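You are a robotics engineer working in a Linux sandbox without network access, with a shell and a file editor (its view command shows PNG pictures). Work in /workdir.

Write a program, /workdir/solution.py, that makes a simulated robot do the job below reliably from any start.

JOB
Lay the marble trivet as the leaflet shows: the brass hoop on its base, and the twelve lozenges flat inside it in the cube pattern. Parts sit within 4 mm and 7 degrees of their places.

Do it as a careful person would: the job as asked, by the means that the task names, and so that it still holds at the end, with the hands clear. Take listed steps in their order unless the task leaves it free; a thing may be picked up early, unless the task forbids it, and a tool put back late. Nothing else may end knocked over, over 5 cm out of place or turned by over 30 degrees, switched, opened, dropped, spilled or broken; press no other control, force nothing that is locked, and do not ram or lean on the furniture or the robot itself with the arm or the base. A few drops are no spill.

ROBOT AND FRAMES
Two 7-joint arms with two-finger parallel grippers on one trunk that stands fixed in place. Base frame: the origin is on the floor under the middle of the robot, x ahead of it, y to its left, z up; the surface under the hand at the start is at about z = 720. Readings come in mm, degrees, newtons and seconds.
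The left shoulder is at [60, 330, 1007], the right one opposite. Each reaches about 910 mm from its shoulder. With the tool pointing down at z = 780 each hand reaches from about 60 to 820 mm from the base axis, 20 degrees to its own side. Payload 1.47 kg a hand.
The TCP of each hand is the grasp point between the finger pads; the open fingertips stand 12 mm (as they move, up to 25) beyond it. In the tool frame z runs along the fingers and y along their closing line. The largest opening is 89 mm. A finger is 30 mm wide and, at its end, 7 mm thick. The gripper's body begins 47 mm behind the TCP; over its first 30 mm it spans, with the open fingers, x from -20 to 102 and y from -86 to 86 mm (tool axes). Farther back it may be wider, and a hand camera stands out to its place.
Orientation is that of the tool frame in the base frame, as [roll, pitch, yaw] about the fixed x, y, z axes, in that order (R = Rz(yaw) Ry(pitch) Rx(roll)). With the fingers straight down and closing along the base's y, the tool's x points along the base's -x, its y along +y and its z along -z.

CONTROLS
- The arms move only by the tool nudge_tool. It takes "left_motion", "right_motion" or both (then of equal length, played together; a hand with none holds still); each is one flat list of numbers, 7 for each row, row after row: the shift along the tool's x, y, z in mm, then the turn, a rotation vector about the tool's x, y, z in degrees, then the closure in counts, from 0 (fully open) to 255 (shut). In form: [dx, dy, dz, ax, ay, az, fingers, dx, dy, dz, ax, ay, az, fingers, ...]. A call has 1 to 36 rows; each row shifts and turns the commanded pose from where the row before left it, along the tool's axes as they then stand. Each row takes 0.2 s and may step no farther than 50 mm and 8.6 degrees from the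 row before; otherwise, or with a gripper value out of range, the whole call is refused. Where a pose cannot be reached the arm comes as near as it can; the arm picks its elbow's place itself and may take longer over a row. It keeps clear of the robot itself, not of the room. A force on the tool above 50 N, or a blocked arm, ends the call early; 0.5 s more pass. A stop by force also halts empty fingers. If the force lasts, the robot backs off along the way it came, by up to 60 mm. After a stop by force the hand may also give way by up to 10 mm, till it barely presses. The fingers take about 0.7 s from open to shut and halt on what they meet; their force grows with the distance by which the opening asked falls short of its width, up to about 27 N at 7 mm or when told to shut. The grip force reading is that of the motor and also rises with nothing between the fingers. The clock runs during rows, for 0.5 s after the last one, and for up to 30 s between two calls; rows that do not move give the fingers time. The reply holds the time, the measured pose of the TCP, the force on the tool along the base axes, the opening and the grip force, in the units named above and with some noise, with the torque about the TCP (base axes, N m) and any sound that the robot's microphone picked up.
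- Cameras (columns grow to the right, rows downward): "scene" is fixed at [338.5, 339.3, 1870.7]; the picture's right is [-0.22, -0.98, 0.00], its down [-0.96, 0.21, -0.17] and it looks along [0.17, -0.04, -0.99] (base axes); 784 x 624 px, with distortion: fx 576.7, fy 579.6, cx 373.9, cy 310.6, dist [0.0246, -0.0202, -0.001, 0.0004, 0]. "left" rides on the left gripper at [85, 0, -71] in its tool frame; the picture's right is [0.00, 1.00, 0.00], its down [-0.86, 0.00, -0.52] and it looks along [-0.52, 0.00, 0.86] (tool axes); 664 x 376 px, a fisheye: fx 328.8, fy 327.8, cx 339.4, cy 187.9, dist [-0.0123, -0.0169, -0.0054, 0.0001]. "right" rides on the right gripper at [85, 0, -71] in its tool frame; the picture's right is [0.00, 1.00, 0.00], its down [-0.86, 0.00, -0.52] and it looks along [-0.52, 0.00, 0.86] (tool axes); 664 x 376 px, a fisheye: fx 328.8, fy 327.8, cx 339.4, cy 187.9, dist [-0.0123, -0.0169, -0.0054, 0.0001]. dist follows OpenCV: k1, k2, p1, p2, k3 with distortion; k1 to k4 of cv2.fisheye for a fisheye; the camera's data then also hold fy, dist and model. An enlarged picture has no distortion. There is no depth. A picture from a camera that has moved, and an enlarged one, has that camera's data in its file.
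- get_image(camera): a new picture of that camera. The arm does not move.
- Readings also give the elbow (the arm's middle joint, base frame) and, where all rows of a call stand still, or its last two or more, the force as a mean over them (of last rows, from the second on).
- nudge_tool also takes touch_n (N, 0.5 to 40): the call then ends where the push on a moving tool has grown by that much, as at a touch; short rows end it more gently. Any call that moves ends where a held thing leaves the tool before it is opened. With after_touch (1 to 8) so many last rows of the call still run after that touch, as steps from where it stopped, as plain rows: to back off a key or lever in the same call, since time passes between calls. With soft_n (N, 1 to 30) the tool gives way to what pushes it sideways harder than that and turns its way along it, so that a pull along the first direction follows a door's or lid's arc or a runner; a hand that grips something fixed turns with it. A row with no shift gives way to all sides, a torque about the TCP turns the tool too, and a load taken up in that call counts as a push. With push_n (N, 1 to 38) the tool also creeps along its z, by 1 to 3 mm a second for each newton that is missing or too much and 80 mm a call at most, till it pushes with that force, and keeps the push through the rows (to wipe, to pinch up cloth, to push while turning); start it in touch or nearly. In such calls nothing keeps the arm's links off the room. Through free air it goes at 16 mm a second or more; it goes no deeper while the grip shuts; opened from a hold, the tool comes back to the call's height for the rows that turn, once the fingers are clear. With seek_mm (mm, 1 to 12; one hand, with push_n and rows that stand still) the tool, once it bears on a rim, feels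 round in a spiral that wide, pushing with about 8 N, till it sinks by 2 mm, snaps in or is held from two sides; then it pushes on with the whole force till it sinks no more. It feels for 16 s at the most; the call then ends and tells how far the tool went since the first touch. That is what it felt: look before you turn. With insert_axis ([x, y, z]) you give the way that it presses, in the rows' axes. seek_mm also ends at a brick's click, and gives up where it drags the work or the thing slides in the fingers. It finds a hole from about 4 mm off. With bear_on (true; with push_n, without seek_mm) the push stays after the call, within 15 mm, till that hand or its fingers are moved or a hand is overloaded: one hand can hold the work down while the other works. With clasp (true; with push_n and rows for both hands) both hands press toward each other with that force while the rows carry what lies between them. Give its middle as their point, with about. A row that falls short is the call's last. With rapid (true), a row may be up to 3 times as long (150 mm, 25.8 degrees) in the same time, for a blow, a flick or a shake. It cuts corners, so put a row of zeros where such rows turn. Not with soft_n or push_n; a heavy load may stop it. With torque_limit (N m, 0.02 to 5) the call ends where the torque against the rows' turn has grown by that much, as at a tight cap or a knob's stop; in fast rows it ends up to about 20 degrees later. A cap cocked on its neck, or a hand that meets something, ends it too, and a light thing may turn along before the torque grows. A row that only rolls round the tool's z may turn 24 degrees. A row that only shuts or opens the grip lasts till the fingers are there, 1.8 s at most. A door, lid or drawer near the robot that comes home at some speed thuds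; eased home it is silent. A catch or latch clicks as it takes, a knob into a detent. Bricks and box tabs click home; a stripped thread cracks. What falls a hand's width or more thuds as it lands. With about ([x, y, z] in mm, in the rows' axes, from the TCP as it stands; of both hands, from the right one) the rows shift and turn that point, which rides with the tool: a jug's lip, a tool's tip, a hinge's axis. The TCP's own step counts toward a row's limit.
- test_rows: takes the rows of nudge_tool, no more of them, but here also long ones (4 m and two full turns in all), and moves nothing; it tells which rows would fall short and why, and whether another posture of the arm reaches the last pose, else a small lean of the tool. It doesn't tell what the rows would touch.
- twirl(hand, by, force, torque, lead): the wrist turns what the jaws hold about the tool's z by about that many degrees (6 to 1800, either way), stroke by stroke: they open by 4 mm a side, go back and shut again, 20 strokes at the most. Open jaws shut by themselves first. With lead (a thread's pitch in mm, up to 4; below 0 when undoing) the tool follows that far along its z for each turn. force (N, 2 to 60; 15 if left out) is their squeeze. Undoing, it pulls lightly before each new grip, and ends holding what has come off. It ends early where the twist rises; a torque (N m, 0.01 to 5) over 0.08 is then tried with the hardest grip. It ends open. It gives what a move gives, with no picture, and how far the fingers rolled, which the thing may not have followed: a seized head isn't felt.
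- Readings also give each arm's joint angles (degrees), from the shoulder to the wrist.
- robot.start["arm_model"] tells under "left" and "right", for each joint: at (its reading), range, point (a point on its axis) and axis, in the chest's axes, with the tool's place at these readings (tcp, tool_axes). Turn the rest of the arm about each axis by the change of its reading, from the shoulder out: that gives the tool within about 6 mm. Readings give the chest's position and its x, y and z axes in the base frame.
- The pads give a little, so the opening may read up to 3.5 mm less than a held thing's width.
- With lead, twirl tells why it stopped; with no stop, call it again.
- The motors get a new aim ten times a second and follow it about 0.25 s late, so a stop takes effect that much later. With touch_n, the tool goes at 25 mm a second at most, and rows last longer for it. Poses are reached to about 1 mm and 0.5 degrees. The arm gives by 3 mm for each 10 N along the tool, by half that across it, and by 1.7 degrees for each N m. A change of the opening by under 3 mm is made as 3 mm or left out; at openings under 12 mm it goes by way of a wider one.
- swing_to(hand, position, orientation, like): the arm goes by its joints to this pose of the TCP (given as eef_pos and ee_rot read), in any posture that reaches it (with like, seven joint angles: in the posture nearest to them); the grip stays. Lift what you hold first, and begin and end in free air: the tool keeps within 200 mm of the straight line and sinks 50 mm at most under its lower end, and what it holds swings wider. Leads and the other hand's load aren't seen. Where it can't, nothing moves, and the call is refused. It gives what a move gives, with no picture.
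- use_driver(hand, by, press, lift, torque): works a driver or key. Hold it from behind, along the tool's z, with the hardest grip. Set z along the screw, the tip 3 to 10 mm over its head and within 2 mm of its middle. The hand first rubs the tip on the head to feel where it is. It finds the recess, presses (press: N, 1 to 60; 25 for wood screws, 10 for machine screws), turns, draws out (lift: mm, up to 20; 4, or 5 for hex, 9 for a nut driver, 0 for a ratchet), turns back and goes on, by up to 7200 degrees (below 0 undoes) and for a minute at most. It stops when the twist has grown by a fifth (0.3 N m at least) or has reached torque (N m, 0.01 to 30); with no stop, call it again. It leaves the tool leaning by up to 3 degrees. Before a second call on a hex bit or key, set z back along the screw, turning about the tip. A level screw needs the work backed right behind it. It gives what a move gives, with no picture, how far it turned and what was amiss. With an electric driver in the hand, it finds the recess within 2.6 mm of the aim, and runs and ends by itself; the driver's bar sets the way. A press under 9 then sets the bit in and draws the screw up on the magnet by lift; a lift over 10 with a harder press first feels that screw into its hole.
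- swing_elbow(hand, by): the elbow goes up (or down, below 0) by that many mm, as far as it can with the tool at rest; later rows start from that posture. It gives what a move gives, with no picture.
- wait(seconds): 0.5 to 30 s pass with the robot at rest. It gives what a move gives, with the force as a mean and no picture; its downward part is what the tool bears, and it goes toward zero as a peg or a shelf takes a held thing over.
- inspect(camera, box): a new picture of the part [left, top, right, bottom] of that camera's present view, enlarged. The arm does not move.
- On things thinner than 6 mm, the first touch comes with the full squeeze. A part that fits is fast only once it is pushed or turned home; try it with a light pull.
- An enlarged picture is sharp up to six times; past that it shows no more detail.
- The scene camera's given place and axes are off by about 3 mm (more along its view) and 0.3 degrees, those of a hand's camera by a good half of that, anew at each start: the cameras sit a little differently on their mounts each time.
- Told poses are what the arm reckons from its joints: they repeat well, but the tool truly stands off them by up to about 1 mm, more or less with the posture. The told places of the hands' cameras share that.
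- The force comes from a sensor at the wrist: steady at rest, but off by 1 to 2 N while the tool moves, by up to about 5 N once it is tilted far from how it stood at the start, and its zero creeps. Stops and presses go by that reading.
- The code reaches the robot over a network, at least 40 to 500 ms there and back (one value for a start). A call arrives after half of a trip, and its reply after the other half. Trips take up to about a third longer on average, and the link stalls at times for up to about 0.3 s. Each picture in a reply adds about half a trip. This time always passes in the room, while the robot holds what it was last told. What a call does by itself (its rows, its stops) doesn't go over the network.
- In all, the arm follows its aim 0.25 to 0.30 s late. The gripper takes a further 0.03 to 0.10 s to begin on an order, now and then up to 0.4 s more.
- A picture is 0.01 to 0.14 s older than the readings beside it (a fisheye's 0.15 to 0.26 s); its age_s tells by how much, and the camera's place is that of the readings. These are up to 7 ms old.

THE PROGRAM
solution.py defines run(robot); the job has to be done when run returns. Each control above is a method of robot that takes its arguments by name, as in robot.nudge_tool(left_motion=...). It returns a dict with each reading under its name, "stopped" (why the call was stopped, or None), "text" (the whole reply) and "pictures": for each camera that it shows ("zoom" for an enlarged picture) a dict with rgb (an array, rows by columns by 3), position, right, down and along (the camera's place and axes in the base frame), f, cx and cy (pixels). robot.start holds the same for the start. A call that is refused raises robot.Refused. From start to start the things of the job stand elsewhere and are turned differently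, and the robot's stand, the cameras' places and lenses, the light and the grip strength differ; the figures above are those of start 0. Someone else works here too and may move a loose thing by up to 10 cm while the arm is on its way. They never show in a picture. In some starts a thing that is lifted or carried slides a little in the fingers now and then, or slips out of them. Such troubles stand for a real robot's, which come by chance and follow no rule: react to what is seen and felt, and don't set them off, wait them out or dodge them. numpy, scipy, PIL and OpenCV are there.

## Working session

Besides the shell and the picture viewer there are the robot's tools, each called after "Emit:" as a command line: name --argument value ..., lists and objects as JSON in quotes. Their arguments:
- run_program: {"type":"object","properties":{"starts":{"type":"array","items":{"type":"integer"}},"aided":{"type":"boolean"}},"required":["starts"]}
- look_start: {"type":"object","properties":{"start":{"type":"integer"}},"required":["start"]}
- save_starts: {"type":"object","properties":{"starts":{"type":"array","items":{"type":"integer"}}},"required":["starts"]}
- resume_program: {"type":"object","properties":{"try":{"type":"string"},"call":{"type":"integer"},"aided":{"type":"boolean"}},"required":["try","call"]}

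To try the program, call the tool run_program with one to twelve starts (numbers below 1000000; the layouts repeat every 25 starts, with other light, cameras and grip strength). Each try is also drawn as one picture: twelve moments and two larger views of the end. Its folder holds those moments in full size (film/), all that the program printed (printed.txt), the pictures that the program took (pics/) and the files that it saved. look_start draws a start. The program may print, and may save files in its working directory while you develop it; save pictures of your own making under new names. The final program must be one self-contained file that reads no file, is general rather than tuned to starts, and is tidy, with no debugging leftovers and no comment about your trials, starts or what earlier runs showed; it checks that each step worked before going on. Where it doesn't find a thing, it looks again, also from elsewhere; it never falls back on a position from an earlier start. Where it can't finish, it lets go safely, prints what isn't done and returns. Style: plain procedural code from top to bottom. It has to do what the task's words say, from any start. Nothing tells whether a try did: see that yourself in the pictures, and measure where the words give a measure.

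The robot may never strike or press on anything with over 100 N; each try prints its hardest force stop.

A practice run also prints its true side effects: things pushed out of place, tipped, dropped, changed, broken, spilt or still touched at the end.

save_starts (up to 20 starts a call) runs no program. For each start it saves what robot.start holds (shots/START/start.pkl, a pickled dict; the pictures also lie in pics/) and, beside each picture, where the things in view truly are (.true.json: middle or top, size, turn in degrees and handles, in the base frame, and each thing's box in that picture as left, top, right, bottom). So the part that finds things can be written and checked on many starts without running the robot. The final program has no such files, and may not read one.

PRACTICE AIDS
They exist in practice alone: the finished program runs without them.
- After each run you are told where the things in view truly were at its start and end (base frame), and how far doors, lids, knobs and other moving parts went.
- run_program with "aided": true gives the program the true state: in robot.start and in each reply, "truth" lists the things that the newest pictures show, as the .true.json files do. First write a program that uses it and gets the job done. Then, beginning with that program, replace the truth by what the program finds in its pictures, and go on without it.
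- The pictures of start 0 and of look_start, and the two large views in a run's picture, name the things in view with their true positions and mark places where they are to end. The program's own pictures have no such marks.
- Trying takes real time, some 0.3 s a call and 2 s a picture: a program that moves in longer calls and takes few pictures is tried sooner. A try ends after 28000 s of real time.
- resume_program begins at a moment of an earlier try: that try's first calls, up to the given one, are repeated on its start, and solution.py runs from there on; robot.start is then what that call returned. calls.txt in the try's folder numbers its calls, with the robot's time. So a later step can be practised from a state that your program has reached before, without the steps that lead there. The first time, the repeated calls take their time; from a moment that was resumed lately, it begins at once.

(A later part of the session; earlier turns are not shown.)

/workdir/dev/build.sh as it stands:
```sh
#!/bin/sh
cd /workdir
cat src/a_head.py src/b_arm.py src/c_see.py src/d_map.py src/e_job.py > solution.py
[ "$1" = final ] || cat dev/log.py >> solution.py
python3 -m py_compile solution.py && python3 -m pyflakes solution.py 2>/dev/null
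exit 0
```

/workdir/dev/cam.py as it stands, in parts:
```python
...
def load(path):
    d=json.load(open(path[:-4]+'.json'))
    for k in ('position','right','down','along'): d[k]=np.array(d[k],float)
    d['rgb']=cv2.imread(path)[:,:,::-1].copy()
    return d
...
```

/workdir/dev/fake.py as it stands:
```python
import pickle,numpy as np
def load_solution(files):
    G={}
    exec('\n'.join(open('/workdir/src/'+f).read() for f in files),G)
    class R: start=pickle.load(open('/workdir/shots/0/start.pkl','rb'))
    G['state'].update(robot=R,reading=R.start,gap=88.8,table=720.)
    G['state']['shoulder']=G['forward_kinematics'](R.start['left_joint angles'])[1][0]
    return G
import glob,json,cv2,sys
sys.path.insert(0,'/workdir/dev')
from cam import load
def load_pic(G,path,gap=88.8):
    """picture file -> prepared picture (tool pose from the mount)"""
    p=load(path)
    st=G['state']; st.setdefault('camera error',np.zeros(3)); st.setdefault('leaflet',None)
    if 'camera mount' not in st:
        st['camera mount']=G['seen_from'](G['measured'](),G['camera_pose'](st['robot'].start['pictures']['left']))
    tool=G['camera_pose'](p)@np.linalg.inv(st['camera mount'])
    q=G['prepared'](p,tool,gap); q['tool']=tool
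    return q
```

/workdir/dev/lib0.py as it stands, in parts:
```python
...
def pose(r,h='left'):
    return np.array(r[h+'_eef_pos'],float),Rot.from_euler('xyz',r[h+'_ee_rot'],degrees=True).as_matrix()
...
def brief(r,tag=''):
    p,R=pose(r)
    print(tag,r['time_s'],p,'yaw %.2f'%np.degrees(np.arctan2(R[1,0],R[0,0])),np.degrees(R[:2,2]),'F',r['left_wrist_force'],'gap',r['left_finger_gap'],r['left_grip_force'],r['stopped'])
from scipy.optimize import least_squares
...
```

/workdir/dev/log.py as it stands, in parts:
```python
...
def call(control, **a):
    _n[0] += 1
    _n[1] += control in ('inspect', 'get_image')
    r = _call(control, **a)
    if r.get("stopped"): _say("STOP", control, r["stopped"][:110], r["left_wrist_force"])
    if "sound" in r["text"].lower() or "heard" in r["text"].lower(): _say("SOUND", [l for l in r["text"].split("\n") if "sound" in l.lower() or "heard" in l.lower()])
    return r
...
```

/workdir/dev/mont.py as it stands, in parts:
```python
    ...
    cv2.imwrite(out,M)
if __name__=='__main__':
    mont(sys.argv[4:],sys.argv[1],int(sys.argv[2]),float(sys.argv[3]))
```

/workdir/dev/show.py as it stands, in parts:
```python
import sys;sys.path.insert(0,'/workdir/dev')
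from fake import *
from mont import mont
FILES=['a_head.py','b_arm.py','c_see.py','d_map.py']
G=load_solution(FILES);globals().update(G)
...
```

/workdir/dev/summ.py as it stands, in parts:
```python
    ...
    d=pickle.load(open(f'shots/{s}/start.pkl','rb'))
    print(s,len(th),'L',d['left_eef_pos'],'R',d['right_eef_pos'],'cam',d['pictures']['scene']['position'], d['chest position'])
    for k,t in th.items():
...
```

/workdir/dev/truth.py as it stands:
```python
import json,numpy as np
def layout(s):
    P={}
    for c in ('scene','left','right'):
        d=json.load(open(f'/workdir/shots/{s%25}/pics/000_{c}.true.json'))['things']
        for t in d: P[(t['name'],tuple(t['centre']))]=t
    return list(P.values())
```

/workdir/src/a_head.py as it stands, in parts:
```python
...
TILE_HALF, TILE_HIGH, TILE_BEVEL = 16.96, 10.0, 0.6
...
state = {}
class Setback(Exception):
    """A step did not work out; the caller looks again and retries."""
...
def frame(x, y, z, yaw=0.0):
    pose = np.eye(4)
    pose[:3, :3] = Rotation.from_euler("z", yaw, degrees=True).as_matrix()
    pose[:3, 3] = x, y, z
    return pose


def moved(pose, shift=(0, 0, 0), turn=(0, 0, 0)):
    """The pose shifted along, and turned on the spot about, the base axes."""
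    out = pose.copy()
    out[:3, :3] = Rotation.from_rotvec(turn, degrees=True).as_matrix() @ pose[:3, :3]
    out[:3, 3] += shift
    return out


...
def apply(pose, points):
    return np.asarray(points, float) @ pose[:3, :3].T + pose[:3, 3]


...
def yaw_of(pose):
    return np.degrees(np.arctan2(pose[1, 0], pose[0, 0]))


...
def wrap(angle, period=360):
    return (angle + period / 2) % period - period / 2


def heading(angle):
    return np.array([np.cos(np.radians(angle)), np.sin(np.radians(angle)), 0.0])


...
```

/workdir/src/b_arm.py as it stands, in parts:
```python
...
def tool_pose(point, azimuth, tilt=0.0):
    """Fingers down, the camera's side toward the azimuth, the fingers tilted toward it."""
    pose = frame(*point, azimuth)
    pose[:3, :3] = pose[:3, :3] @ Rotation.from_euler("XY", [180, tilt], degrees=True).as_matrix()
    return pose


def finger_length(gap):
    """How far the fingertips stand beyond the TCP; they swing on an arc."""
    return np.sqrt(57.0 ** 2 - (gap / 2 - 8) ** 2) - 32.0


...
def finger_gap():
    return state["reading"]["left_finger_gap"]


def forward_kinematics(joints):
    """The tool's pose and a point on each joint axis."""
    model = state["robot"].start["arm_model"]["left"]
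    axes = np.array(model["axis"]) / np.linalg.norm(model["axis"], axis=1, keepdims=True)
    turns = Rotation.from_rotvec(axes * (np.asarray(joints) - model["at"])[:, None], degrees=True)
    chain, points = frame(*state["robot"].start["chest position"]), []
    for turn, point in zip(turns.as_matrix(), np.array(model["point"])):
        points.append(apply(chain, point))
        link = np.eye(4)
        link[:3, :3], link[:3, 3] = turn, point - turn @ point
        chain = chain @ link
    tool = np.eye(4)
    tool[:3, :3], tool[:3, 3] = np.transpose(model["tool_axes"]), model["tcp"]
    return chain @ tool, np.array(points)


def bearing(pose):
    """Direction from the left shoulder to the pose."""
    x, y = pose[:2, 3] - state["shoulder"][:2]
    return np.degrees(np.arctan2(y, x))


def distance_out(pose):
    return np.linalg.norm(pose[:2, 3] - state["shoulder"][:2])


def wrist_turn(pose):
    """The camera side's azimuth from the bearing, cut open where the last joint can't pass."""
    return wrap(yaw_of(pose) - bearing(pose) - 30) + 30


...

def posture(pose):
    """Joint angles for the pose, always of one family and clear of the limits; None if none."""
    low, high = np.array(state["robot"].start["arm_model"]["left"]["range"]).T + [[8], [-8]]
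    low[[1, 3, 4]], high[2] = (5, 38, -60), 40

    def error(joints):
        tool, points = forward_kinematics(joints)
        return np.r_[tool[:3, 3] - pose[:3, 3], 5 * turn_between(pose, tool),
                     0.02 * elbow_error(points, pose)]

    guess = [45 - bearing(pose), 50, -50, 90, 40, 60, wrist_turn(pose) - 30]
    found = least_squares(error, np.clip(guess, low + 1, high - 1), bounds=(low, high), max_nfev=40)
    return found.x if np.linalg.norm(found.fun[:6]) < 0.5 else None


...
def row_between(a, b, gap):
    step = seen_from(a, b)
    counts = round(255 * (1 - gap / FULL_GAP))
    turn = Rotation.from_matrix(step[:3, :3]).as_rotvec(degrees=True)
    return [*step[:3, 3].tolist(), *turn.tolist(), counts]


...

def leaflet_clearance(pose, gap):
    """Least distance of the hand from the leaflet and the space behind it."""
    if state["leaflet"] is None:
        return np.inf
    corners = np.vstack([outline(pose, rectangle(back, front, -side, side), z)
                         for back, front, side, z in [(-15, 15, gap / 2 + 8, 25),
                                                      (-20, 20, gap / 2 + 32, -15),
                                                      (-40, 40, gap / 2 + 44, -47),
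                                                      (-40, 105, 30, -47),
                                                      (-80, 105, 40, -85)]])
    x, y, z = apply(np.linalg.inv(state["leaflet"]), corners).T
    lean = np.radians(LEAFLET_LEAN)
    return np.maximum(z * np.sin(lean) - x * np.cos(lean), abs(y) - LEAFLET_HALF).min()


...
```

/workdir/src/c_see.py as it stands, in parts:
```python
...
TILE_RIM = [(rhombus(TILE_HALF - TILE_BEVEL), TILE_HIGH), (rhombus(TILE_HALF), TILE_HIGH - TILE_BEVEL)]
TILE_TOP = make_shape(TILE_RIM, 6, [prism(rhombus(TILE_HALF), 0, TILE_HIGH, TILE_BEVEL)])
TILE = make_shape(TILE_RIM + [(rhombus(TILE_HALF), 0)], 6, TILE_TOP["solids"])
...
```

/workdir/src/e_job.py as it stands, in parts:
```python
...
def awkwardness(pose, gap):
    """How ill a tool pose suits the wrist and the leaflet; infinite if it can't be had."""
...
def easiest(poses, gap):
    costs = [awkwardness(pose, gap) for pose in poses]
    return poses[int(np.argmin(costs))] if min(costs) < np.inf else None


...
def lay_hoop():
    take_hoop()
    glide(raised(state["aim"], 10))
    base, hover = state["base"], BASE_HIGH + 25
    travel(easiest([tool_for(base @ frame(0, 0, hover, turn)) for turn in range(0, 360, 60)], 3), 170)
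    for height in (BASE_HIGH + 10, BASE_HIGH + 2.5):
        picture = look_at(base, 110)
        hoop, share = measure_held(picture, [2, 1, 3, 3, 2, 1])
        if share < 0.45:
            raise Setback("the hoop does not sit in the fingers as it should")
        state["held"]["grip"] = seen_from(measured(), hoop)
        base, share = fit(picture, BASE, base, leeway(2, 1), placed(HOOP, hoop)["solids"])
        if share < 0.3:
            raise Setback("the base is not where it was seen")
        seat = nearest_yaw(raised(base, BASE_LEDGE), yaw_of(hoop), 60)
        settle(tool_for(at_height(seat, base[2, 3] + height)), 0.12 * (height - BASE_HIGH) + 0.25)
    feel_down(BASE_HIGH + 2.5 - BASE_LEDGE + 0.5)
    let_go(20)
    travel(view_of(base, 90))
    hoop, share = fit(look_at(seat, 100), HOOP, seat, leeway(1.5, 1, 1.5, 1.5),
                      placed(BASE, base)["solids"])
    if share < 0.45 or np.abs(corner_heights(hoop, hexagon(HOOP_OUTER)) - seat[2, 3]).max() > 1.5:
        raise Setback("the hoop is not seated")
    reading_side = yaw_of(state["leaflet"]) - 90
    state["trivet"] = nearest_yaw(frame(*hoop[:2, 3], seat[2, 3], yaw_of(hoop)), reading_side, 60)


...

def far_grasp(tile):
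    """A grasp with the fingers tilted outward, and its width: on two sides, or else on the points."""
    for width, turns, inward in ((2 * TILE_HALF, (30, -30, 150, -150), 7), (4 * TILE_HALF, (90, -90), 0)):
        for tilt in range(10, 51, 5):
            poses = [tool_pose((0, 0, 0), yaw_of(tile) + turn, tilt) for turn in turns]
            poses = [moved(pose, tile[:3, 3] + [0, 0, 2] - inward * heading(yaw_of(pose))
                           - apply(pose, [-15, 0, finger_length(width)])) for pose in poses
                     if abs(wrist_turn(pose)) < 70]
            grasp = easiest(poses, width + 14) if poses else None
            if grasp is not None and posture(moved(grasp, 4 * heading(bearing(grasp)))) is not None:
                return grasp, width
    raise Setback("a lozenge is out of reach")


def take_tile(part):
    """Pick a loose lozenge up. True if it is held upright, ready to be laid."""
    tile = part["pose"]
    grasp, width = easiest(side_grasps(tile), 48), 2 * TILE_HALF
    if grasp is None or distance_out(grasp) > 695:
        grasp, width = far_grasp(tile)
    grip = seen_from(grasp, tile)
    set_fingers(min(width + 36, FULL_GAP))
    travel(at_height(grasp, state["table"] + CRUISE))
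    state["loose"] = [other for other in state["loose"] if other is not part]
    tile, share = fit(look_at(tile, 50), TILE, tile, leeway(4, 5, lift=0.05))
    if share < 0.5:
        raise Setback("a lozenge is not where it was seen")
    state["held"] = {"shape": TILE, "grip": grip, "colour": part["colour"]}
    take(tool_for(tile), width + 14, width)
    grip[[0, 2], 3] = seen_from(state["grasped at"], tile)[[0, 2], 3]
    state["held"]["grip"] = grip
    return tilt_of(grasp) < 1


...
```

Emit:
run_program --starts '[3,17]'

```text
start 3: the program crashed; ended at 73 s after 50 calls; force stops 0; side effects: tv hoop is still touched; picture: runs/014_start3/film.png
truly, at the start (base frame, mm): brass hoop middle [454.0, 556.0, 726.0], turned 141.0 degrees; marble lozenge middle [654.0, -105.0, 725.0], turned 178.0 degrees; marble lozenge middle [469.0, 279.0, 725.0], turned 152.0 degrees; marble lozenge middle [780.0, 30.0, 725.0], turned 97.0 degrees; marble lozenge middle [580.0, 136.0, 725.0], turned -121.0 degrees; marble lozenge middle [349.0, 265.0, 725.0], turned 3.0 degrees; marble lozenge middle [849.0, 656.0, 725.0], turned -110.0 degrees; marble lozenge middle [516.0, -32.0, 725.0], turned -76.0 degrees; marble lozenge middle [621.0, 505.0, 725.0], turned 168.0 degrees; marble lozenge middle [656.0, 145.0, 725.0], turned -83.0 degrees; marble lozenge middle [690.0, 618.0, 725.0], turned 56.0 degrees; marble lozenge middle [751.0, 337.0, 725.0], turned 80.0 degrees; marble lozenge middle [306.0, 86.0, 725.0], turned 130.0 degrees; trivet base middle [605.0, 330.0, 726.0], turned -90.0 degrees
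truly, at the end (base frame, mm): brass hoop middle [605.0, 331.0, 756.0], turned 90.0 degrees; marble lozenge middle [654.0, -105.0, 725.0], turned 178.0 degrees; marble lozenge middle [469.0, 279.0, 725.0], turned 152.0 degrees; marble lozenge middle [780.0, 30.0, 725.0], turned 97.0 degrees; marble lozenge middle [580.0, 136.0, 725.0], turned -121.0 degrees; marble lozenge middle [349.0, 265.0, 725.0], turned 3.0 degrees; marble lozenge middle [849.0, 656.0, 725.0], turned -110.0 degrees; marble lozenge middle [516.0, -32.0, 725.0], turned -76.0 degrees; marble lozenge middle [621.0, 505.0, 725.0], turned 168.0 degrees; marble lozenge middle [656.0, 145.0, 725.0], turned -83.0 degrees; marble lozenge middle [690.0, 618.0, 725.0], turned 56.0 degrees; marble lozenge middle [751.0, 337.0, 725.0], turned 80.0 degrees; marble lozenge middle [306.0, 86.0, 725.0], turned 130.0 degrees; trivet base middle [605.0, 330.0, 726.0], turned -90.0 degrees; leaflet middle [889.0, 310.0, 853.0], turned -90.0 degrees
Traceback (most recent call last):
  File "solution.py", line 1026, in run
    _run(robot)
    ~~~~^^^^^^^
  File "solution.py", line 956, in run
    lay_hoop() if state["trivet"] is None else lay_tile()
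    ~~~~~~~~^^
  File "solution.py", line 1012, in g
    out = f(*a, **k)
  File "solution.py", line 766, in lay_hoop
    hoop, share = measure_held(picture, [2, 1, 3, 3, 2, 1])
                  ~~~~~~~~~~~~^^^^^^^^^^^^^^^^^^^^^^^^^^^^^
  File "solution.py", line 751, in measure_held
    return fit(picture, held["shape"], tool @ held["grip"], np.array(spread), yaw=yaw_of(tool))
  File "solution.py", line 989, in fit
    out = _fit(picture, shape, pose, *a, **k)
  File "solution.py", line 544, in fit
    change, share = best_change((motion @ axes, places, strength, span), blur, width, spread, so_far)
                    ~~~~~~~~~~~^^^^^^^^^^^^^^^^^^^^^^^^^^^^^^^^^^^^^^^^^^^^^^^^^^^^^^^^^^^^^^^^^^^^^^
  File "solution.py", line 519, in best_change
    change = change + np.linalg.solve(weighted @ motion + np.diag(spread ** -2),
                                                                  ~~~~~~~^^~~~
ValueError: Integers to negative integer powers are not allowed.

start 17: the program crashed; ended at 112 s after 79 calls; force stops 0; side effects: tv hoop is still touched; picture: runs/014_start17/film.png
truly, at the start (base frame, mm): brass hoop middle [531.0, 560.0, 726.0], turned 17.0 degrees; marble lozenge middle [643.0, 186.0, 725.0], turned 100.0 degrees; marble lozenge middle [448.0, 72.0, 725.0], turned 77.0 degrees; marble lozenge middle [682.0, -36.0, 725.0], turned 81.0 degrees; marble lozenge middle [384.0, 289.0, 725.0], turned 169.0 degrees; marble lozenge middle [739.0, 165.0, 725.0], turned 176.0 degrees; marble lozenge middle [735.0, 455.0, 725.0], turned -160.0 degrees; marble lozenge middle [345.0, -9.0, 725.0], turned -144.0 degrees; marble lozenge middle [750.0, 308.0, 725.0], turned -81.0 degrees; marble lozenge middle [600.0, -31.0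, 725.0], turned 17.0 degrees; marble lozenge middle [695.0, 550.0, 725.0], turned 99.0 degrees; marble lozenge middle [477.0, 269.0, 725.0], turned -167.0 degrees; marble lozenge middle [527.0, 175.0, 725.0], turned -12.0 degrees; trivet base middle [605.0, 330.0, 726.0], turned -90.0 degrees
truly, at the end (base frame, mm): brass hoop middle [602.0, 334.0, 756.0], turned -28.0 degrees; marble lozenge middle [643.0, 186.0, 725.0], turned 100.0 degrees; marble lozenge middle [682.0, -36.0, 725.0], turned 81.0 degrees; marble lozenge middle [384.0, 289.0, 725.0], turned 169.0 degrees; marble lozenge middle [739.0, 165.0, 725.0], turned 176.0 degrees; marble lozenge middle [735.0, 455.0, 725.0], turned -160.0 degrees; marble lozenge middle [345.0, -9.0, 725.0], turned -144.0 degrees; marble lozenge middle [750.0, 308.0, 725.0], turned -81.0 degrees; marble lozenge middle [600.0, -31.0, 725.0], turned 17.0 degrees; marble lozenge middle [695.0, 550.0, 725.0], turned 99.0 degrees; marble lozenge middle [477.0, 269.0, 725.0], turned -167.0 degrees; marble lozenge middle [527.0, 175.0, 725.0], turned -12.0 degrees; trivet base middle [605.0, 330.0, 726.0], turned -90.0 degrees; leaflet middle [891.0, 279.0, 853.0], turned -90.0 degrees
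the part is not in the fingers
Traceback (most recent call last):
  File "solution.py", line 1026, in run
    _run(robot)
    ~~~~^^^^^^^
  File "solution.py", line 956, in run
    lay_hoop() if state["trivet"] is None else lay_tile()
    ~~~~~~~~^^
  File "solution.py", line 1012, in g
    out = f(*a, **k)
  File "solution.py", line 766, in lay_hoop
    hoop, share = measure_held(picture, [2, 1, 3, 3, 2, 1])
                  ~~~~~~~~~~~~^^^^^^^^^^^^^^^^^^^^^^^^^^^^^
  File "solution.py", line 751, in measure_held
    return fit(picture, held["shape"], tool @ held["grip"], np.array(spread), yaw=yaw_of(tool))
  File "solution.py", line 989, in fit
    out = _fit(picture, shape, pose, *a, **k)
  File "solution.py", line 544, in fit
    change, share = best_change((motion @ axes, places, strength, span), blur, width, spread, so_far)
                    ~~~~~~~~~~~^^^^^^^^^^^^^^^^^^^^^^^^^^^^^^^^^^^^^^^^^^^^^^^^^^^^^^^^^^^^^^^^^^^^^^
  File "solution.py", line 519, in best_change
    change = change + np.linalg.solve(weighted @ motion + np.diag(spread ** -2),
                                                                  ~~~~~~~^^~~~
ValueError: Integers to negative integer powers are not allowed.
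```

```bash
cd /workdir; cut -c1-200 runs/014_start17/log.txt | head -40; sed -n '28,50p' runs/014_start17/calls.txt | tr '\n' ';'
```

```text
[3 p0 10s] >> survey
[19 p4 26s] << survey ('(800.00 278.00 720.00 yaw 0.00 tilt 0.00)', '(604.00 334.00 720.00 yaw 28.00 tilt 0.00)', '(530.00 562.00 720.00 yaw 16.00 tilt 0.00)', [('g', 642, 190), ('g', 600, -26), ('g',
[19 p4 26s] >> calibrate
[24 p5 36s] fit calibrate BASE (604.51 333.28 722.27 yaw 29.94 tilt 0.00) d [ 0.51 -0.72  2.27] [-0.    0.    1.94] share 0.63
[28 p6 42s] fit calibrate BASE (604.22 327.90 722.40 yaw 29.97 tilt 0.00) d [ 0.22 -6.1   2.4 ] [0.   0.   1.97] share 0.66
[32 p6 49s] STOP nudge_tool stopped in row 14 (left hand): the force on the tool changed by as much as was asked; the commanded pose now l [0.5, 0.1, 0.6]
[32 p6 49s]    feel_down aim [604.37 330.59 756.5 ] off [-0.27  0.31  0.  ] [-0.   0.   0.1] F [0.5, 0.1, 0.6]
[33 p6 50s] STOP nudge_tool stopped in row 3 (left hand): the force on the tool changed by as much as was asked; the commanded pose now li [0.2, 0.2, 0.4]
[33 p6 50s]    feel_down aim [604.37 330.59 756.5 ] off [-0.27  0.31  0.  ] [-0.   0.   0.1] F [0.2, 0.2, 0.4]
[34 p6 51s] << calibrate (array([-2.69, -0.15,  2.21]), np.float64(720.1912307007159))
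[34 p6 51s] >> lay_hoop
[41 p7 61s] fit take_hoop HOOP (530.44 560.29 720.65 yaw 16.94 tilt 0.00) d [ 0.44 -1.71  0.65] [0.   0.   0.94] share 0.89
[41 p7 61s] >> take (461.15 576.37 751.29 yaw 76.94 tilt 0.00) 24 3.0
[43 p7 64s] settled in 0 [-0.45  0.13  0.31] [-0.29  0.07 -0.04]
[44 p7 65s] SETBACK in take the part is not in the fingers
[44 p7 65s] SETBACK in lay_hoop the part is not in the fingers
[44 p7 65s] >> let_go 88.8
[46 p7 68s] >> survey
[65 p11 90s] << survey ('(798.00 280.00 720.19 yaw 0.00 tilt 0.00)', '(602.00 332.00 720.19 yaw 32.00 tilt 0.00)', '(588.00 586.00 720.19 yaw 16.00 tilt 0.00)', [('g', 640, 188), ('g', 382, 290), ('g'
[65 p11 90s] >> lay_hoop
[70 p12 100s] fit take_hoop HOOP (589.94 585.23 720.55 yaw 17.50 tilt 0.00) d [ 1.94 -0.77  0.36] [0.  0.  1.5] share 0.88
[70 p12 100s] >> take (520.50 600.63 751.19 yaw 77.50 tilt 0.00) 24 3.0
[72 p12 103s] settled in 0 [-0.1  -0.63  0.01] [-0. -0.  0.]
[74 p12 106s] << take (3.3, '(520.40 600.00 751.20 yaw 77.50 tilt 0.00)')
[79 p13 112s] laid []
28 42.1 s inspect;29 43.8 s nudge_tool;30 44.6 s swing_to;31 45.4 s nudge_tool;32 48.8 s nudge_tool;33 50.0 s nudge_tool;34 50.8 s nudge_tool;35 53.7 s nudge_tool;36 54.7 s nudge_tool;37 56.4 s swing_to;38 58.0 s swing_to;39 59.7 s swing_to;40 60.8 s wait;41 60.9 s inspect;42 62.1 s nudge_tool;43 63.7 s nudge_tool;44 65.3 s nudge_tool;45 67.1 s nudge_tool;46 68.5 s nudge_tool;47 71.1 s nudge_tool;48 72.5 s swing_to;49 73.9 s swing_to;50 75.3 s swing_to;
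```

```bash
cd /workdir; sed -i 's/np.array(spread), yaw=yaw_of(tool))/np.array(spread, float), yaw=yaw_of(tool))/' src/e_job.py
cat > dev/mock.py <<'E'
"""Kinematic mock: checks the logic and the reach, not the vision."""
import sys,pickle,numpy as np,time
sys.path.insert(0,'/workdir/dev')
from truth import layout
from scipy.spatial.transform import Rotation as Rot
def simulate(s,seed=0,jitter=0,verbose=False,slip=0):
    G={};exec('\n'.join(open('/workdir/src/'+f).read() for f in ['a_head.py','b_arm.py','c_see.py','d_map.py','e_job.py']),G)
    rng=np.random.default_rng(seed+s);frame=G['frame'];st=G['state']
    L=layout(s);cols=list(rng.permutation(['white','green','black']*4))
    W=dict(tiles=[],held=None,gap=88.8,calls=0,pics=0,minclear=99,tilts=[],time=0,maxelbow=-999)
    for t in L:
        T=frame(*t['centre'][:2],720,t['yaw']+(rng.uniform(0,180) if jitter and 'base' not in t['name'] else 0))
        if 'loz' in t['name']: W['tiles'].append(dict(pose=T,colour=cols.pop(),kind='t'))
        elif 'hoop' in t['name']: W['hoop']=dict(pose=T,kind='h')
        elif 'base' in t['name']: W['base']=dict(pose=T,kind='b')
    b=W['base']['pose'];leaf=frame(800 if s==24 else b[0,3]+190,b[1,3]-25,720,0)
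    class Robot:
        class Refused(Exception): pass
        start=pickle.load(open(f'/workdir/shots/{s}/start.pkl','rb'))
        def reply(self,stopped=None):
            W['calls']+=1;T=W['tool']
            if W['held']: W['held'][0]['pose']=T@W['held'][1]
            if st.get('leaflet') is not None: W['minclear']=min(W['minclear'],G['leaflet_clearance'](T,W['gap']))
            return {'stopped':stopped,'text':'','time_s':W['time'],'left_eef_pos':list(T[:3,3]+rng.normal(size=3)*.05),'left_ee_rot':list(Rot.from_matrix(T[:3,:3]).as_euler('xyz',degrees=True)),'left_finger_gap':W['gap'],'left_wrist_force':[0,0,0],'left_wrist_torque':[0,0,0],'left_grip_force':0}
        def low(self,T):
            g=W['gap'];l=G['finger_length'](g)
            tips=G['apply'](T,[[x,y,l] for x in(-15,15) for y in(-g/2-7,g/2+7)])
            onb=lambda p:np.hypot(*(p[:2]-b[:2,3]))<66
            m=min(p[2]-(732 if onb(p) else 720) for p in tips)
            if W['held']:
                P=T@W['held'][1];o=W['held'][0]
                m=min(m,P[2,3]-((732 if o['kind']=='t' else 727) if onb(P[:3,3]) else 720))
            return m
        def nudge_tool(self,left_motion=None,right_motion=None,touch_n=None,**k):
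            if left_motion is None: return self.reply()
            rows=np.array(left_motion,float).reshape(-1,7);assert 1<=len(rows)<=36
            W['time']+=.2*len(rows)+.8
            for r in rows:
                assert np.linalg.norm(r[:3])<=50 and np.linalg.norm(r[3:6])<=8.6 and 0<=r[6]<=255,r
                D=np.eye(4);D[:3,:3]=Rot.from_rotvec(r[3:6],degrees=True).as_matrix();D[:3,3]=r[:3]
                T=W['tool']@D;m=self.low(T)
                if m<-.05 and T[2,3]<W['tool'][2,3]-.01:
                    if touch_n:
                        W['tool']=G['raised'](T,-m);return self.reply('changed by as much as was asked')
                    if m<-1: print('  RAM',s,m)
                W['tool']=T;g=88.8*(1-r[6]/255)
                if W['held'] and g>W['gap']+1:
                    o=W['held'][0];P=T@W['held'][1];onb=G['apart'](P,b)<70
                    o['pose']=frame(*P[:2,3],(732 if o['kind']=='t' else 727) if onb else 720,G['yaw_of'](P));W['held']=None
                if not W['held']:
                    for o in W['tiles']+[W['hoop']]:
                        R=G['seen_from'](T,o['pose'])
                        if o['kind']=='t':
                            ys=G['outline'](R,G['rhombus'](16.96))[:,1];w=np.ptp(ys);ok=np.hypot(*(o['pose'][:2,3]-G['apply'](T,[0,0,20])[:2]))<22 and T[2,3]-o['pose'][2,3]<36
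                        else: w=3;ok=abs(abs(R[1,3])-71)<4 and abs(R[0,3])<20 and R[2,3]<36
                        if ok and g<w<W['gap']+.1: W['held']=(o,R);W['gap']=w;W['tilts'].append((round(G['tilt_of'](T)),round(w)))
                    if not W['held']: W['gap']=g
            if W['calls']>2 and G['posture'](W['tool']) is None: print('  glide out of reach',s,W['tool'][:3,3].round(),round(G['wrist_turn'](W['tool'])))
            return self.reply()
        def swing_to(self,hand,position,orientation,like):
            T=frame(*position);T[:3,:3]=Rot.from_euler('xyz',orientation,degrees=True).as_matrix();W['tool']=T;W['time']+=1.5
            P=G['forward_kinematics'](like)[1];W['maxelbow']=max(W['maxelbow'],P[3][1])
            if W['held'] and rng.random()<slip:
                o=W['held'][0];P=T@W['held'][1]
                if G['apart'](P,b)>170: o['pose']=frame(*P[:2,3],720,G['yaw_of'](P));W['held']=None;W['gap']=st['gap'];return self.reply('slipped')
            return self.reply()
        def wait(self,seconds): W['time']+=seconds+.3;return self.reply()
    R=Robot();T=frame(*R.start['left_eef_pos']);T[:3,:3]=Rot.from_euler('xyz',R.start['left_ee_rot'],degrees=True).as_matrix();W['tool']=T
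    def take_picture(points=None): G['call']('wait',seconds=.5);W['pics']+=1;return {}
    def fit(picture,shape,pose,spread,others=(),yaw=0):
        assert np.asarray(spread).dtype==float and len(spread)==6
        if shape is G['BASE']: c,per=[W['base']],60
        elif shape is G['TILE'] or shape is G['TILE_TOP']: c,per=W['tiles'],180
        else: c,per=[W['hoop']],60
        o=min(c,key=lambda o:np.linalg.norm(o['pose'][:3,3]-pose[:3,3]))
        if np.linalg.norm(o['pose'][:3,3]-pose[:3,3])>15: return pose,.1
        return G['nearest_yaw'](o['pose'],G['yaw_of'](pose),per),.8
    def find_outlines(tones,figure,window,angles,sign,hole=None):
        z=np.zeros(3);n=lambda P:frame(*(P[:2,3]+rng.normal(size=2)*2),st['table'],G['yaw_of'](P)+rng.normal()*2)
        if sign==1: return [(2.,n(W['hoop']['pose']),z,z)]
        if len(figure)==6: return [(2.5,n(b),z,z)]
        if figure[:,1].max()>100: return [(3.,leaf,z,z)]
        return [(3.,n(t['pose']),np.array({'white':[.5,-.1,0],'green':[0,-.3,.12],'black':[-.3,-.1,0]}[t['colour']]),z) for t in W['tiles'] if not(W['held'] and W['held'][0] is t)]
    G.update(take_picture=take_picture,fit=fit,find_outlines=find_outlines,table_map=lambda *a:None)
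    if 'seen_colour' in G: G['seen_colour']=lambda picture,pose,*a:min(W['tiles'],key=lambda o:G['apart'](o['pose'],pose))['colour']
    if 'find_stray' in G: G['find_stray']=lambda *a:None
    G['run'](R)
    n=sum(G['apart'](t['pose'],b)<70 for t in W['tiles'])
    print(s,'laid',n,'calls',W['calls'],'pics',W['pics'],'time',round(W['time']),'leafclear',round(W['minclear']),'elbow',round(W['maxelbow']),[t for t in W['tilts'] if t[0]>0],flush=True)
if __name__=='__main__':
    for s in eval(sys.argv[1]): simulate(s,**(eval(sys.argv[2]) if len(sys.argv)>2 else {}))
E
(time python3 dev/mock.py "range(0,25,2)") > /tmp/m0 2>&1 & (python3 dev/mock.py "range(1,25,2)" > /tmp/m1 2>&1); wait; cat /tmp/m0 /tmp/m1 | cut -c1-200
```

```text
a lozenge is out of reach
a lozenge is out of reach
a lozenge is out of reach
a lozenge is out of reach
0 laid 7 calls 309 pics 58 time 446 leafclear 10 elbow 343 [(10, 34), (15, 68), (10, 68)]
a lozenge is out of reach
a lozenge is out of reach
a lozenge is out of reach
a lozenge is out of reach
2 laid 3 calls 202 pics 40 time 293 leafclear 31 elbow 235 [(10, 34)]
a lozenge is out of reach
a lozenge is out of reach
a lozenge is out of reach
a lozenge is out of reach
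4 laid 10 calls 355 pics 69 time 506 leafclear 25 elbow 283 [(30, 34), (10, 34)]
a lozenge is out of reach
a lozenge is out of reach
a lozenge is out of reach
a lozenge is out of reach
6 laid 11 calls 378 pics 73 time 537 leafclear 5 elbow 343 [(25, 34), (10, 34)]
a lozenge is out of reach
a lozenge is out of reach
a lozenge is out of reach
a lozenge is out of reach
8 laid 11 calls 388 pics 74 time 545 leafclear 4 elbow 367 [(10, 34), (15, 68), (25, 68)]
10 laid 12 calls 324 pics 61 time 450 leafclear 23 elbow 307 [(10, 34), (30, 68)]
a lozenge is out of reach
a lozenge is out of reach
a lozenge is out of reach
a lozenge is out of reach
12 laid 7 calls 275 pics 56 time 394 leafclear 13 elbow 346 [(10, 68)]
a lozenge is out of reach
a lozenge is out of reach
a lozenge is out of reach
a lozenge is out of reach
14 laid 2 calls 178 pics 36 time 261 leafclear 24 elbow 288 [(10, 34)]
16 laid 12 calls 314 pics 60 time 435 leafclear 18 elbow 358 [(30, 68)]
18 laid 12 calls 323 pics 61 time 448 leafclear 18 elbow 434 [(35, 68), (15, 34)]
a lozenge is out of reach
a lozenge is out of reach
a lozenge is out of reach
a lozenge is out of reach
20 laid 7 calls 256 pics 55 time 365 leafclear 24 elbow 276 []
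a lozenge is out of reach
a lozenge is out of reach
a lozenge is out of reach
a lozenge is out of reach
22 laid 3 calls 200 pics 40 time 290 leafclear 27 elbow 240 [(10, 34)]
a lozenge is out of reach
a lozenge is out of reach
a lozenge is out of reach
a lozenge is out of reach
24 laid 7 calls 281 pics 56 time 402 leafclear 19 elbow 336 [(10, 34)]

real	3m52.824s
user	3m51.590s
sys	0m0.158s
a lozenge is out of reach
a lozenge is out of reach
a lozenge is out of reach
a lozenge is out of reach
1 laid 7 calls 281 pics 56 time 401 leafclear 20 elbow 336 [(10, 34)]
a lozenge is out of reach
a lozenge is out of reach
a lozenge is out of reach
a lozenge is out of reach
3 laid 7 calls 255 pics 55 time 363 leafclear 9 elbow 265 []
a lozenge is out of reach
a lozenge is out of reach
a lozenge is out of reach
a lozenge is out of reach
5 laid 3 calls 183 pics 39 time 265 leafclear 25 elbow 297 []
a lozenge is out of reach
a lozenge is out of reach
a lozenge is out of reach
a lozenge is out of reach
7 laid 7 calls 264 pics 55 time 376 leafclear 27 elbow 300 []
a lozenge is out of reach
a lozenge is out of reach
a lozenge is out of reach
a lozenge is out of reach
9 laid 2 calls 165 pics 35 time 240 leafclear 24 elbow 289 []
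a lozenge is out of reach
a lozenge is out of reach
a lozenge is out of reach
a lozenge is out of reach
11 laid 10 calls 325 pics 67 time 460 leafclear 13 elbow 276 []
a lozenge is out of reach
a lozenge is out of reach
a lozenge is out of reach
a lozenge is out of reach
13 laid 2 calls 165 pics 35 time 241 leafclear 84 elbow 266 []
a lozenge is out of reach
a lozenge is out of reach
a lozenge is out of reach
a lozenge is out of reach
15 laid 11 calls 394 pics 74 time 557 leafclear 27 elbow 267 [(10, 34), (25, 34), (10, 34)]
17 laid 12 calls 322 pics 61 time 447 leafclear 10 elbow 318 [(10, 34), (10, 34)]
a lozenge is out of reach
19 laid 12 calls 340 pics 65 time 473 leafclear 26 elbow 410 [(30, 34), (20, 68)]
a lozenge is out of reach
a lozenge is out of reach
a lozenge is out of reach
a lozenge is out of reach
21 laid 2 calls 163 pics 35 time 238 leafclear 99 elbow 297 []
a lozenge is out of reach
a lozenge is out of reach
a lozenge is out of reach
a lozenge is out of reach
23 laid 10 calls 331 pics 68 time 469 leafclear 14 elbow 263 [(10, 34)]
```

```bash
cd /workdir; python3 - <<'E'
import sys;sys.path.insert(0,'dev')
from fake import *
G=load_solution(['a_head.py','b_arm.py','c_see.py','d_map.py','e_job.py']);globals().update(G)
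state['leaflet']=frame(795,305,720,0)
import time
tile=frame(745,639,720,0)
for yaw in (0,25,60,90,115):
  tile=frame(745,639,720,yaw)
  for tilt in (10,20,30,45):
    for turn in (30,-30,150,-150,90,-90):
        pose=tool_pose((0,0,0),yaw+turn,tilt)
        w0=wrist_turn(pose)
        pose=moved(pose, tile[:3, 3] + [0, 0, 2] - apply(pose, [-15, 0, 24]))
        if abs(wrist_turn(pose))<70 and tilt==20: print(yaw,tilt,turn,round(w0),round(wrist_turn(pose)),posture(pose) is not None,awkwardness(pose,48))
E
```

```text
0 20 30 130 6 True 24.31738823029397
0 20 -30 70 -54 True 83.9102085661082
0 20 90 190 65 False inf
25 20 30 155 30 True 0.4992429235230702
25 20 -30 95 -29 True 59.05494767104962
60 20 30 190 65 False inf
60 20 -30 130 6 True 24.31738823029397
60 20 -90 70 -54 True 83.9102085661082
90 20 -30 160 35 True 5.466609009319114
90 20 -90 100 -24 True 54.089727091310436
115 20 -30 185 60 True 30.337007316626114
115 20 -150 65 -59 True 88.88863096599127
115 20 -90 125 1 True 29.278593506251354
```

```bash
cd /workdir; python3 - <<'E'
s=open('src/e_job.py').read()
a=s.index('def far_grasp'); b=s.index('def take_tile')
s=s[:a]+'''def far_grasp(tile):
    """A grasp with the fingers tilted outward, and its width: on two sides, or else on the points."""
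    for width, turns, inward in ((2 * TILE_HALF, (30, -30, 150, -150), 7), (4 * TILE_HALF, (90, -90), 0)):
        azimuths = [yaw_of(tile) + turn for turn in turns]
        azimuths = [azimuth for azimuth in azimuths if abs(wrap(azimuth - bearing(tile))) < 65]
        for tilt in range(10, 51, 5):
            poses = [tool_pose(tile[:3, 3] + [0, 0, 2] - inward * heading(azimuth), azimuth, tilt)
                     @ frame(15, 0, -finger_length(width)) for azimuth in azimuths]
            grasp = easiest(poses, width + 14)
            if grasp is not None and posture(moved(grasp, 4 * heading(bearing(grasp)))) is not None:
                return grasp, width
    raise Setback("a lozenge is out of reach")


'''+s[b:]
s=s.replace("if min(costs) < np.inf else None","if min(costs, default=np.inf) < np.inf else None")
open('src/e_job.py','w').write(s)

# analytic Jacobian for the IK
s=open('src/b_arm.py').read()
print(s[s.index('def posture'):s.index('def swing')])
E
(python3 dev/mock.py "(0,3,12,14,6,24,4)" > /tmp/m0 2>&1) & (python3 dev/mock.py "(13,1,5,22,19,18)" > /tmp/m1 2>&1); wait; cat /tmp/m0 /tmp/m1 | cut -c1-200 | uniq -c
```

```text
def posture(pose):
    """Joint angles for the pose, always of one family and clear of the limits; None if none."""
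    low, high = np.array(state["robot"].start["arm_model"]["left"]["range"]).T + [[8], [-8]]
    low[[1, 3, 4]], high[2] = (5, 38, -60), 40

    def error(joints):
        tool, points = forward_kinematics(joints)
        return np.r_[tool[:3, 3] - pose[:3, 3], 5 * turn_between(pose, tool),
                     0.02 * elbow_error(points, pose)]

    guess = [45 - bearing(pose), 50, -50, 90, 40, 60, wrist_turn(pose) - 30]
    found = least_squares(error, np.clip(guess, low + 1, high - 1), bounds=(low, high), max_nfev=40)
    return found.x if np.linalg.norm(found.fun[:6]) < 0.5 else None



      1 0 laid 12 calls 354 pics 63 time 496 leafclear 13 elbow 343 [(10, 34), (10, 34), (10, 34), (45, 34)]
      1 3 laid 12 calls 344 pics 62 time 481 leafclear 9 elbow 379 [(40, 34), (20, 34), (10, 34)]
      1 12 laid 12 calls 344 pics 62 time 481 leafclear 10 elbow 372 [(10, 34), (50, 68), (25, 34)]
      1 14 laid 12 calls 373 pics 64 time 525 leafclear 12 elbow 384 [(10, 34), (45, 34), (10, 34), (10, 34), (15, 34)]
      4 a lozenge is out of reach
      1 6 laid 11 calls 378 pics 73 time 537 leafclear 5 elbow 343 [(25, 34), (10, 34)]
      1 24 laid 12 calls 327 pics 61 time 455 leafclear 19 elbow 418 [(10, 34), (40, 68)]
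      1 4 laid 12 calls 362 pics 63 time 508 leafclear 25 elbow 374 [(30, 34), (10, 34), (35, 34), (10, 34)]
      1 13 laid 12 calls 384 pics 64 time 540 leafclear 26 elbow 357 [(45, 68), (10, 34), (10, 34), (25, 34), (15, 34)]
      1 1 laid 12 calls 330 pics 61 time 458 leafclear 20 elbow 377 [(10, 34), (35, 34)]
      3 a lozenge is out of reach
      1 5 laid 12 calls 381 pics 73 time 537 leafclear 19 elbow 420 [(15, 34), (50, 34)]
      1 22 laid 12 calls 367 pics 63 time 515 leafclear 15 elbow 378 [(10, 34), (35, 68), (20, 34), (10, 34)]
      1 19 laid 12 calls 323 pics 61 time 449 leafclear 26 elbow 388 [(30, 34), (10, 34)]
      1 18 laid 12 calls 321 pics 61 time 446 leafclear 18 elbow 364 [(15, 34), (10, 34)]
```

```bash
cd /workdir; python3 - <<'E'
import sys;sys.path.insert(0,'dev')
from fake import *
from truth import layout
G=load_solution(['a_head.py','b_arm.py','c_see.py','d_map.py','e_job.py']);globals().update(G)
for j4 in (0,10,15,20,25,30,34,38,45):
    P=forward_kinematics([0,50,0,j4,0,60,0])[1];print(j4,np.linalg.norm(P[5]-P[0]).round(1),end='; ')
print()
state['leaflet']=frame(795,305,720,0)
for s in (5,6):
  for t in layout(s):
    tile=frame(*t['centre'][:2],720,t['yaw'])
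    if distance_out(tile)>820:
        print(s,t['centre'],t['yaw'],round(bearing(tile)),round(distance_out(tile)))
        for turn in (30,-30,150,-150,90,-90):
            az=t['yaw']+turn
            if abs(wrap(az-bearing(tile)))<65:
                w,inw=(68,0) if abs(turn)==90 else (34,7)
                print('  ',turn,round(wrap(az-bearing(tile))),[(tilt,posture(p) is not None,round(leaflet_clearance(p,w+14))) for tilt in (30,35,40,45,50) for p in [tool_pose(tile[:3,3]+[0,0,2]-inw*heading(az),az,tilt)@frame(15,0,-finger_length(w))]])
E
```

```text
0 635.9; 10 644.7; 15 647.2; 20 648.6; 25 648.7; 30 647.5; 34 645.8; 38 643.2; 45 636.8; 
5 [838.0, 611.0, 725.0] 126.0 20 827
   -150 -44 [(30, False, 30), (35, False, 35), (40, False, 41), (45, False, 47), (50, True, 49)]
   -90 16 [(30, False, -7), (35, True, -9), (40, True, -11), (45, True, -12), (50, True, -14)]
6 [860.0, 584.0, 725.0] 108.0 18 839
   -30 60 [(30, False, -37), (35, False, -41), (40, False, -45), (45, False, -50), (50, False, -55)]
   -150 -60 [(30, False, 4), (35, False, 11), (40, False, 19), (45, False, 26), (50, False, 34)]
   -90 0 [(30, False, -11), (35, False, -12), (40, True, -14), (45, True, -16), (50, True, -18)]
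```

```bash
cd /workdir; python3 - <<'E'
s=open('src/b_arm.py').read()
s=s.replace("(-40, 40, gap / 2 + 44, -47),\n                                                      (-40, 105, 30, -47),","(-22, 22, gap / 4 + 64, -47),\n                                                      (-22, 105, 30, -47),")
open('src/b_arm.py','w').write(s)
E
dev/build.sh
```

```text
(no output)
```

Emit:
run_program --starts '[3,17]'

```text
start 3: the program ran to its end; ended at 282 s after 194 calls; force stops 0; side effects: none; picture: runs/015_start3/film.png
truly, at the start (base frame, mm): brass hoop middle [454.0, 556.0, 726.0], turned 141.0 degrees; marble lozenge middle [654.0, -105.0, 725.0], turned 178.0 degrees; marble lozenge middle [469.0, 279.0, 725.0], turned 152.0 degrees; marble lozenge middle [780.0, 30.0, 725.0], turned 97.0 degrees; marble lozenge middle [580.0, 136.0, 725.0], turned -121.0 degrees; marble lozenge middle [349.0, 265.0, 725.0], turned 3.0 degrees; marble lozenge middle [849.0, 656.0, 725.0], turned -110.0 degrees; marble lozenge middle [516.0, -32.0, 725.0], turned -76.0 degrees; marble lozenge middle [621.0, 505.0, 725.0], turned 168.0 degrees; marble lozenge middle [656.0, 145.0, 725.0], turned -83.0 degrees; marble lozenge middle [690.0, 618.0, 725.0], turned 56.0 degrees; marble lozenge middle [751.0, 337.0, 725.0], turned 80.0 degrees; marble lozenge middle [306.0, 86.0, 725.0], turned 130.0 degrees; trivet base middle [605.0, 330.0, 726.0], turned -90.0 degrees
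truly, at the end (base frame, mm): brass hoop middle [605.0, 330.0, 733.0], turned 90.0 degrees; marble lozenge middle [654.0, -105.0, 725.0], turned 178.0 degrees; marble lozenge middle [605.0, 390.0, 737.0], turned -179.0 degrees; marble lozenge middle [780.0, 30.0, 725.0], turned 97.0 degrees; marble lozenge middle [580.0, 136.0, 725.0], turned -121.0 degrees; marble lozenge middle [349.0, 265.0, 725.0], turned 3.0 degrees; marble lozenge middle [849.0, 656.0, 725.0], turned -110.0 degrees; marble lozenge middle [516.0, -32.0, 725.0], turned -76.0 degrees; marble lozenge middle [621.0, 505.0, 725.0], turned 168.0 degrees; marble lozenge middle [656.0, 145.0, 725.0], turned -83.0 degrees; marble lozenge middle [690.0, 618.0, 725.0], turned 56.0 degrees; marble lozenge middle [751.0, 337.0, 725.0], turned 80.0 degrees; marble lozenge middle [306.0, 86.0, 725.0], turned 130.0 degrees; trivet base middle [605.0, 330.0, 726.0], turned -90.0 degrees; leaflet middle [889.0, 310.0, 853.0], turned -90.0 degrees
a lozenge is not where it was seen
a lozenge is not where it was seen
a lozenge is not where it was seen
a lozenge is not where it was seen

start 17: the program ran to its end; ended at 362 s after 278 calls; force stops 0; side effects: none; picture: runs/015_start17/film.png
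truly, at the start (base frame, mm): brass hoop middle [531.0, 560.0, 726.0], turned 17.0 degrees; marble lozenge middle [643.0, 186.0, 725.0], turned 100.0 degrees; marble lozenge middle [448.0, 72.0, 725.0], turned 77.0 degrees; marble lozenge middle [682.0, -36.0, 725.0], turned 81.0 degrees; marble lozenge middle [384.0, 289.0, 725.0], turned 169.0 degrees; marble lozenge middle [739.0, 165.0, 725.0], turned 176.0 degrees; marble lozenge middle [735.0, 455.0, 725.0], turned -160.0 degrees; marble lozenge middle [345.0, -9.0, 725.0], turned -144.0 degrees; marble lozenge middle [750.0, 308.0, 725.0], turned -81.0 degrees; marble lozenge middle [600.0, -31.0, 725.0], turned 17.0 degrees; marble lozenge middle [695.0, 550.0, 725.0], turned 99.0 degrees; marble lozenge middle [477.0, 269.0, 725.0], turned -167.0 degrees; marble lozenge middle [527.0, 175.0, 725.0], turned -12.0 degrees; trivet base middle [605.0, 330.0, 726.0], turned -90.0 degrees
truly, at the end (base frame, mm): brass hoop middle [605.0, 330.0, 733.0], turned -30.0 degrees; marble lozenge middle [643.0, 186.0, 725.0], turned 100.0 degrees; marble lozenge middle [605.0, 269.0, 737.0], turned 0.0 degrees; marble lozenge middle [682.0, -36.0, 725.0], turned 81.0 degrees; marble lozenge middle [384.0, 289.0, 725.0], turned 169.0 degrees; marble lozenge middle [616.0, 166.0, 730.0], turned 154.0 degrees; marble lozenge middle [735.0, 455.0, 725.0], turned -160.0 degrees; marble lozenge middle [640.0, 329.0, 737.0], turned 180.0 degrees; marble lozenge middle [750.0, 308.0, 725.0], turned -81.0 degrees; marble lozenge middle [600.0, -31.0, 725.0], turned 17.0 degrees; marble lozenge middle [606.0, 389.0, 737.0], turned 2.0 degrees; marble lozenge middle [477.0, 269.0, 725.0], turned -167.0 degrees; marble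 lozenge middle [527.0, 175.0, 725.0], turned -12.0 degrees; trivet base middle [605.0, 330.0, 726.0], turned -90.0 degrees; leaflet middle [891.0, 279.0, 853.0], turned -90.0 degrees
stopped (left hand): the held thing left the tool; the commanded pose is now the measured one
no white lozenge is in sight
no white lozenge is in sight
no white lozenge is in sight
```

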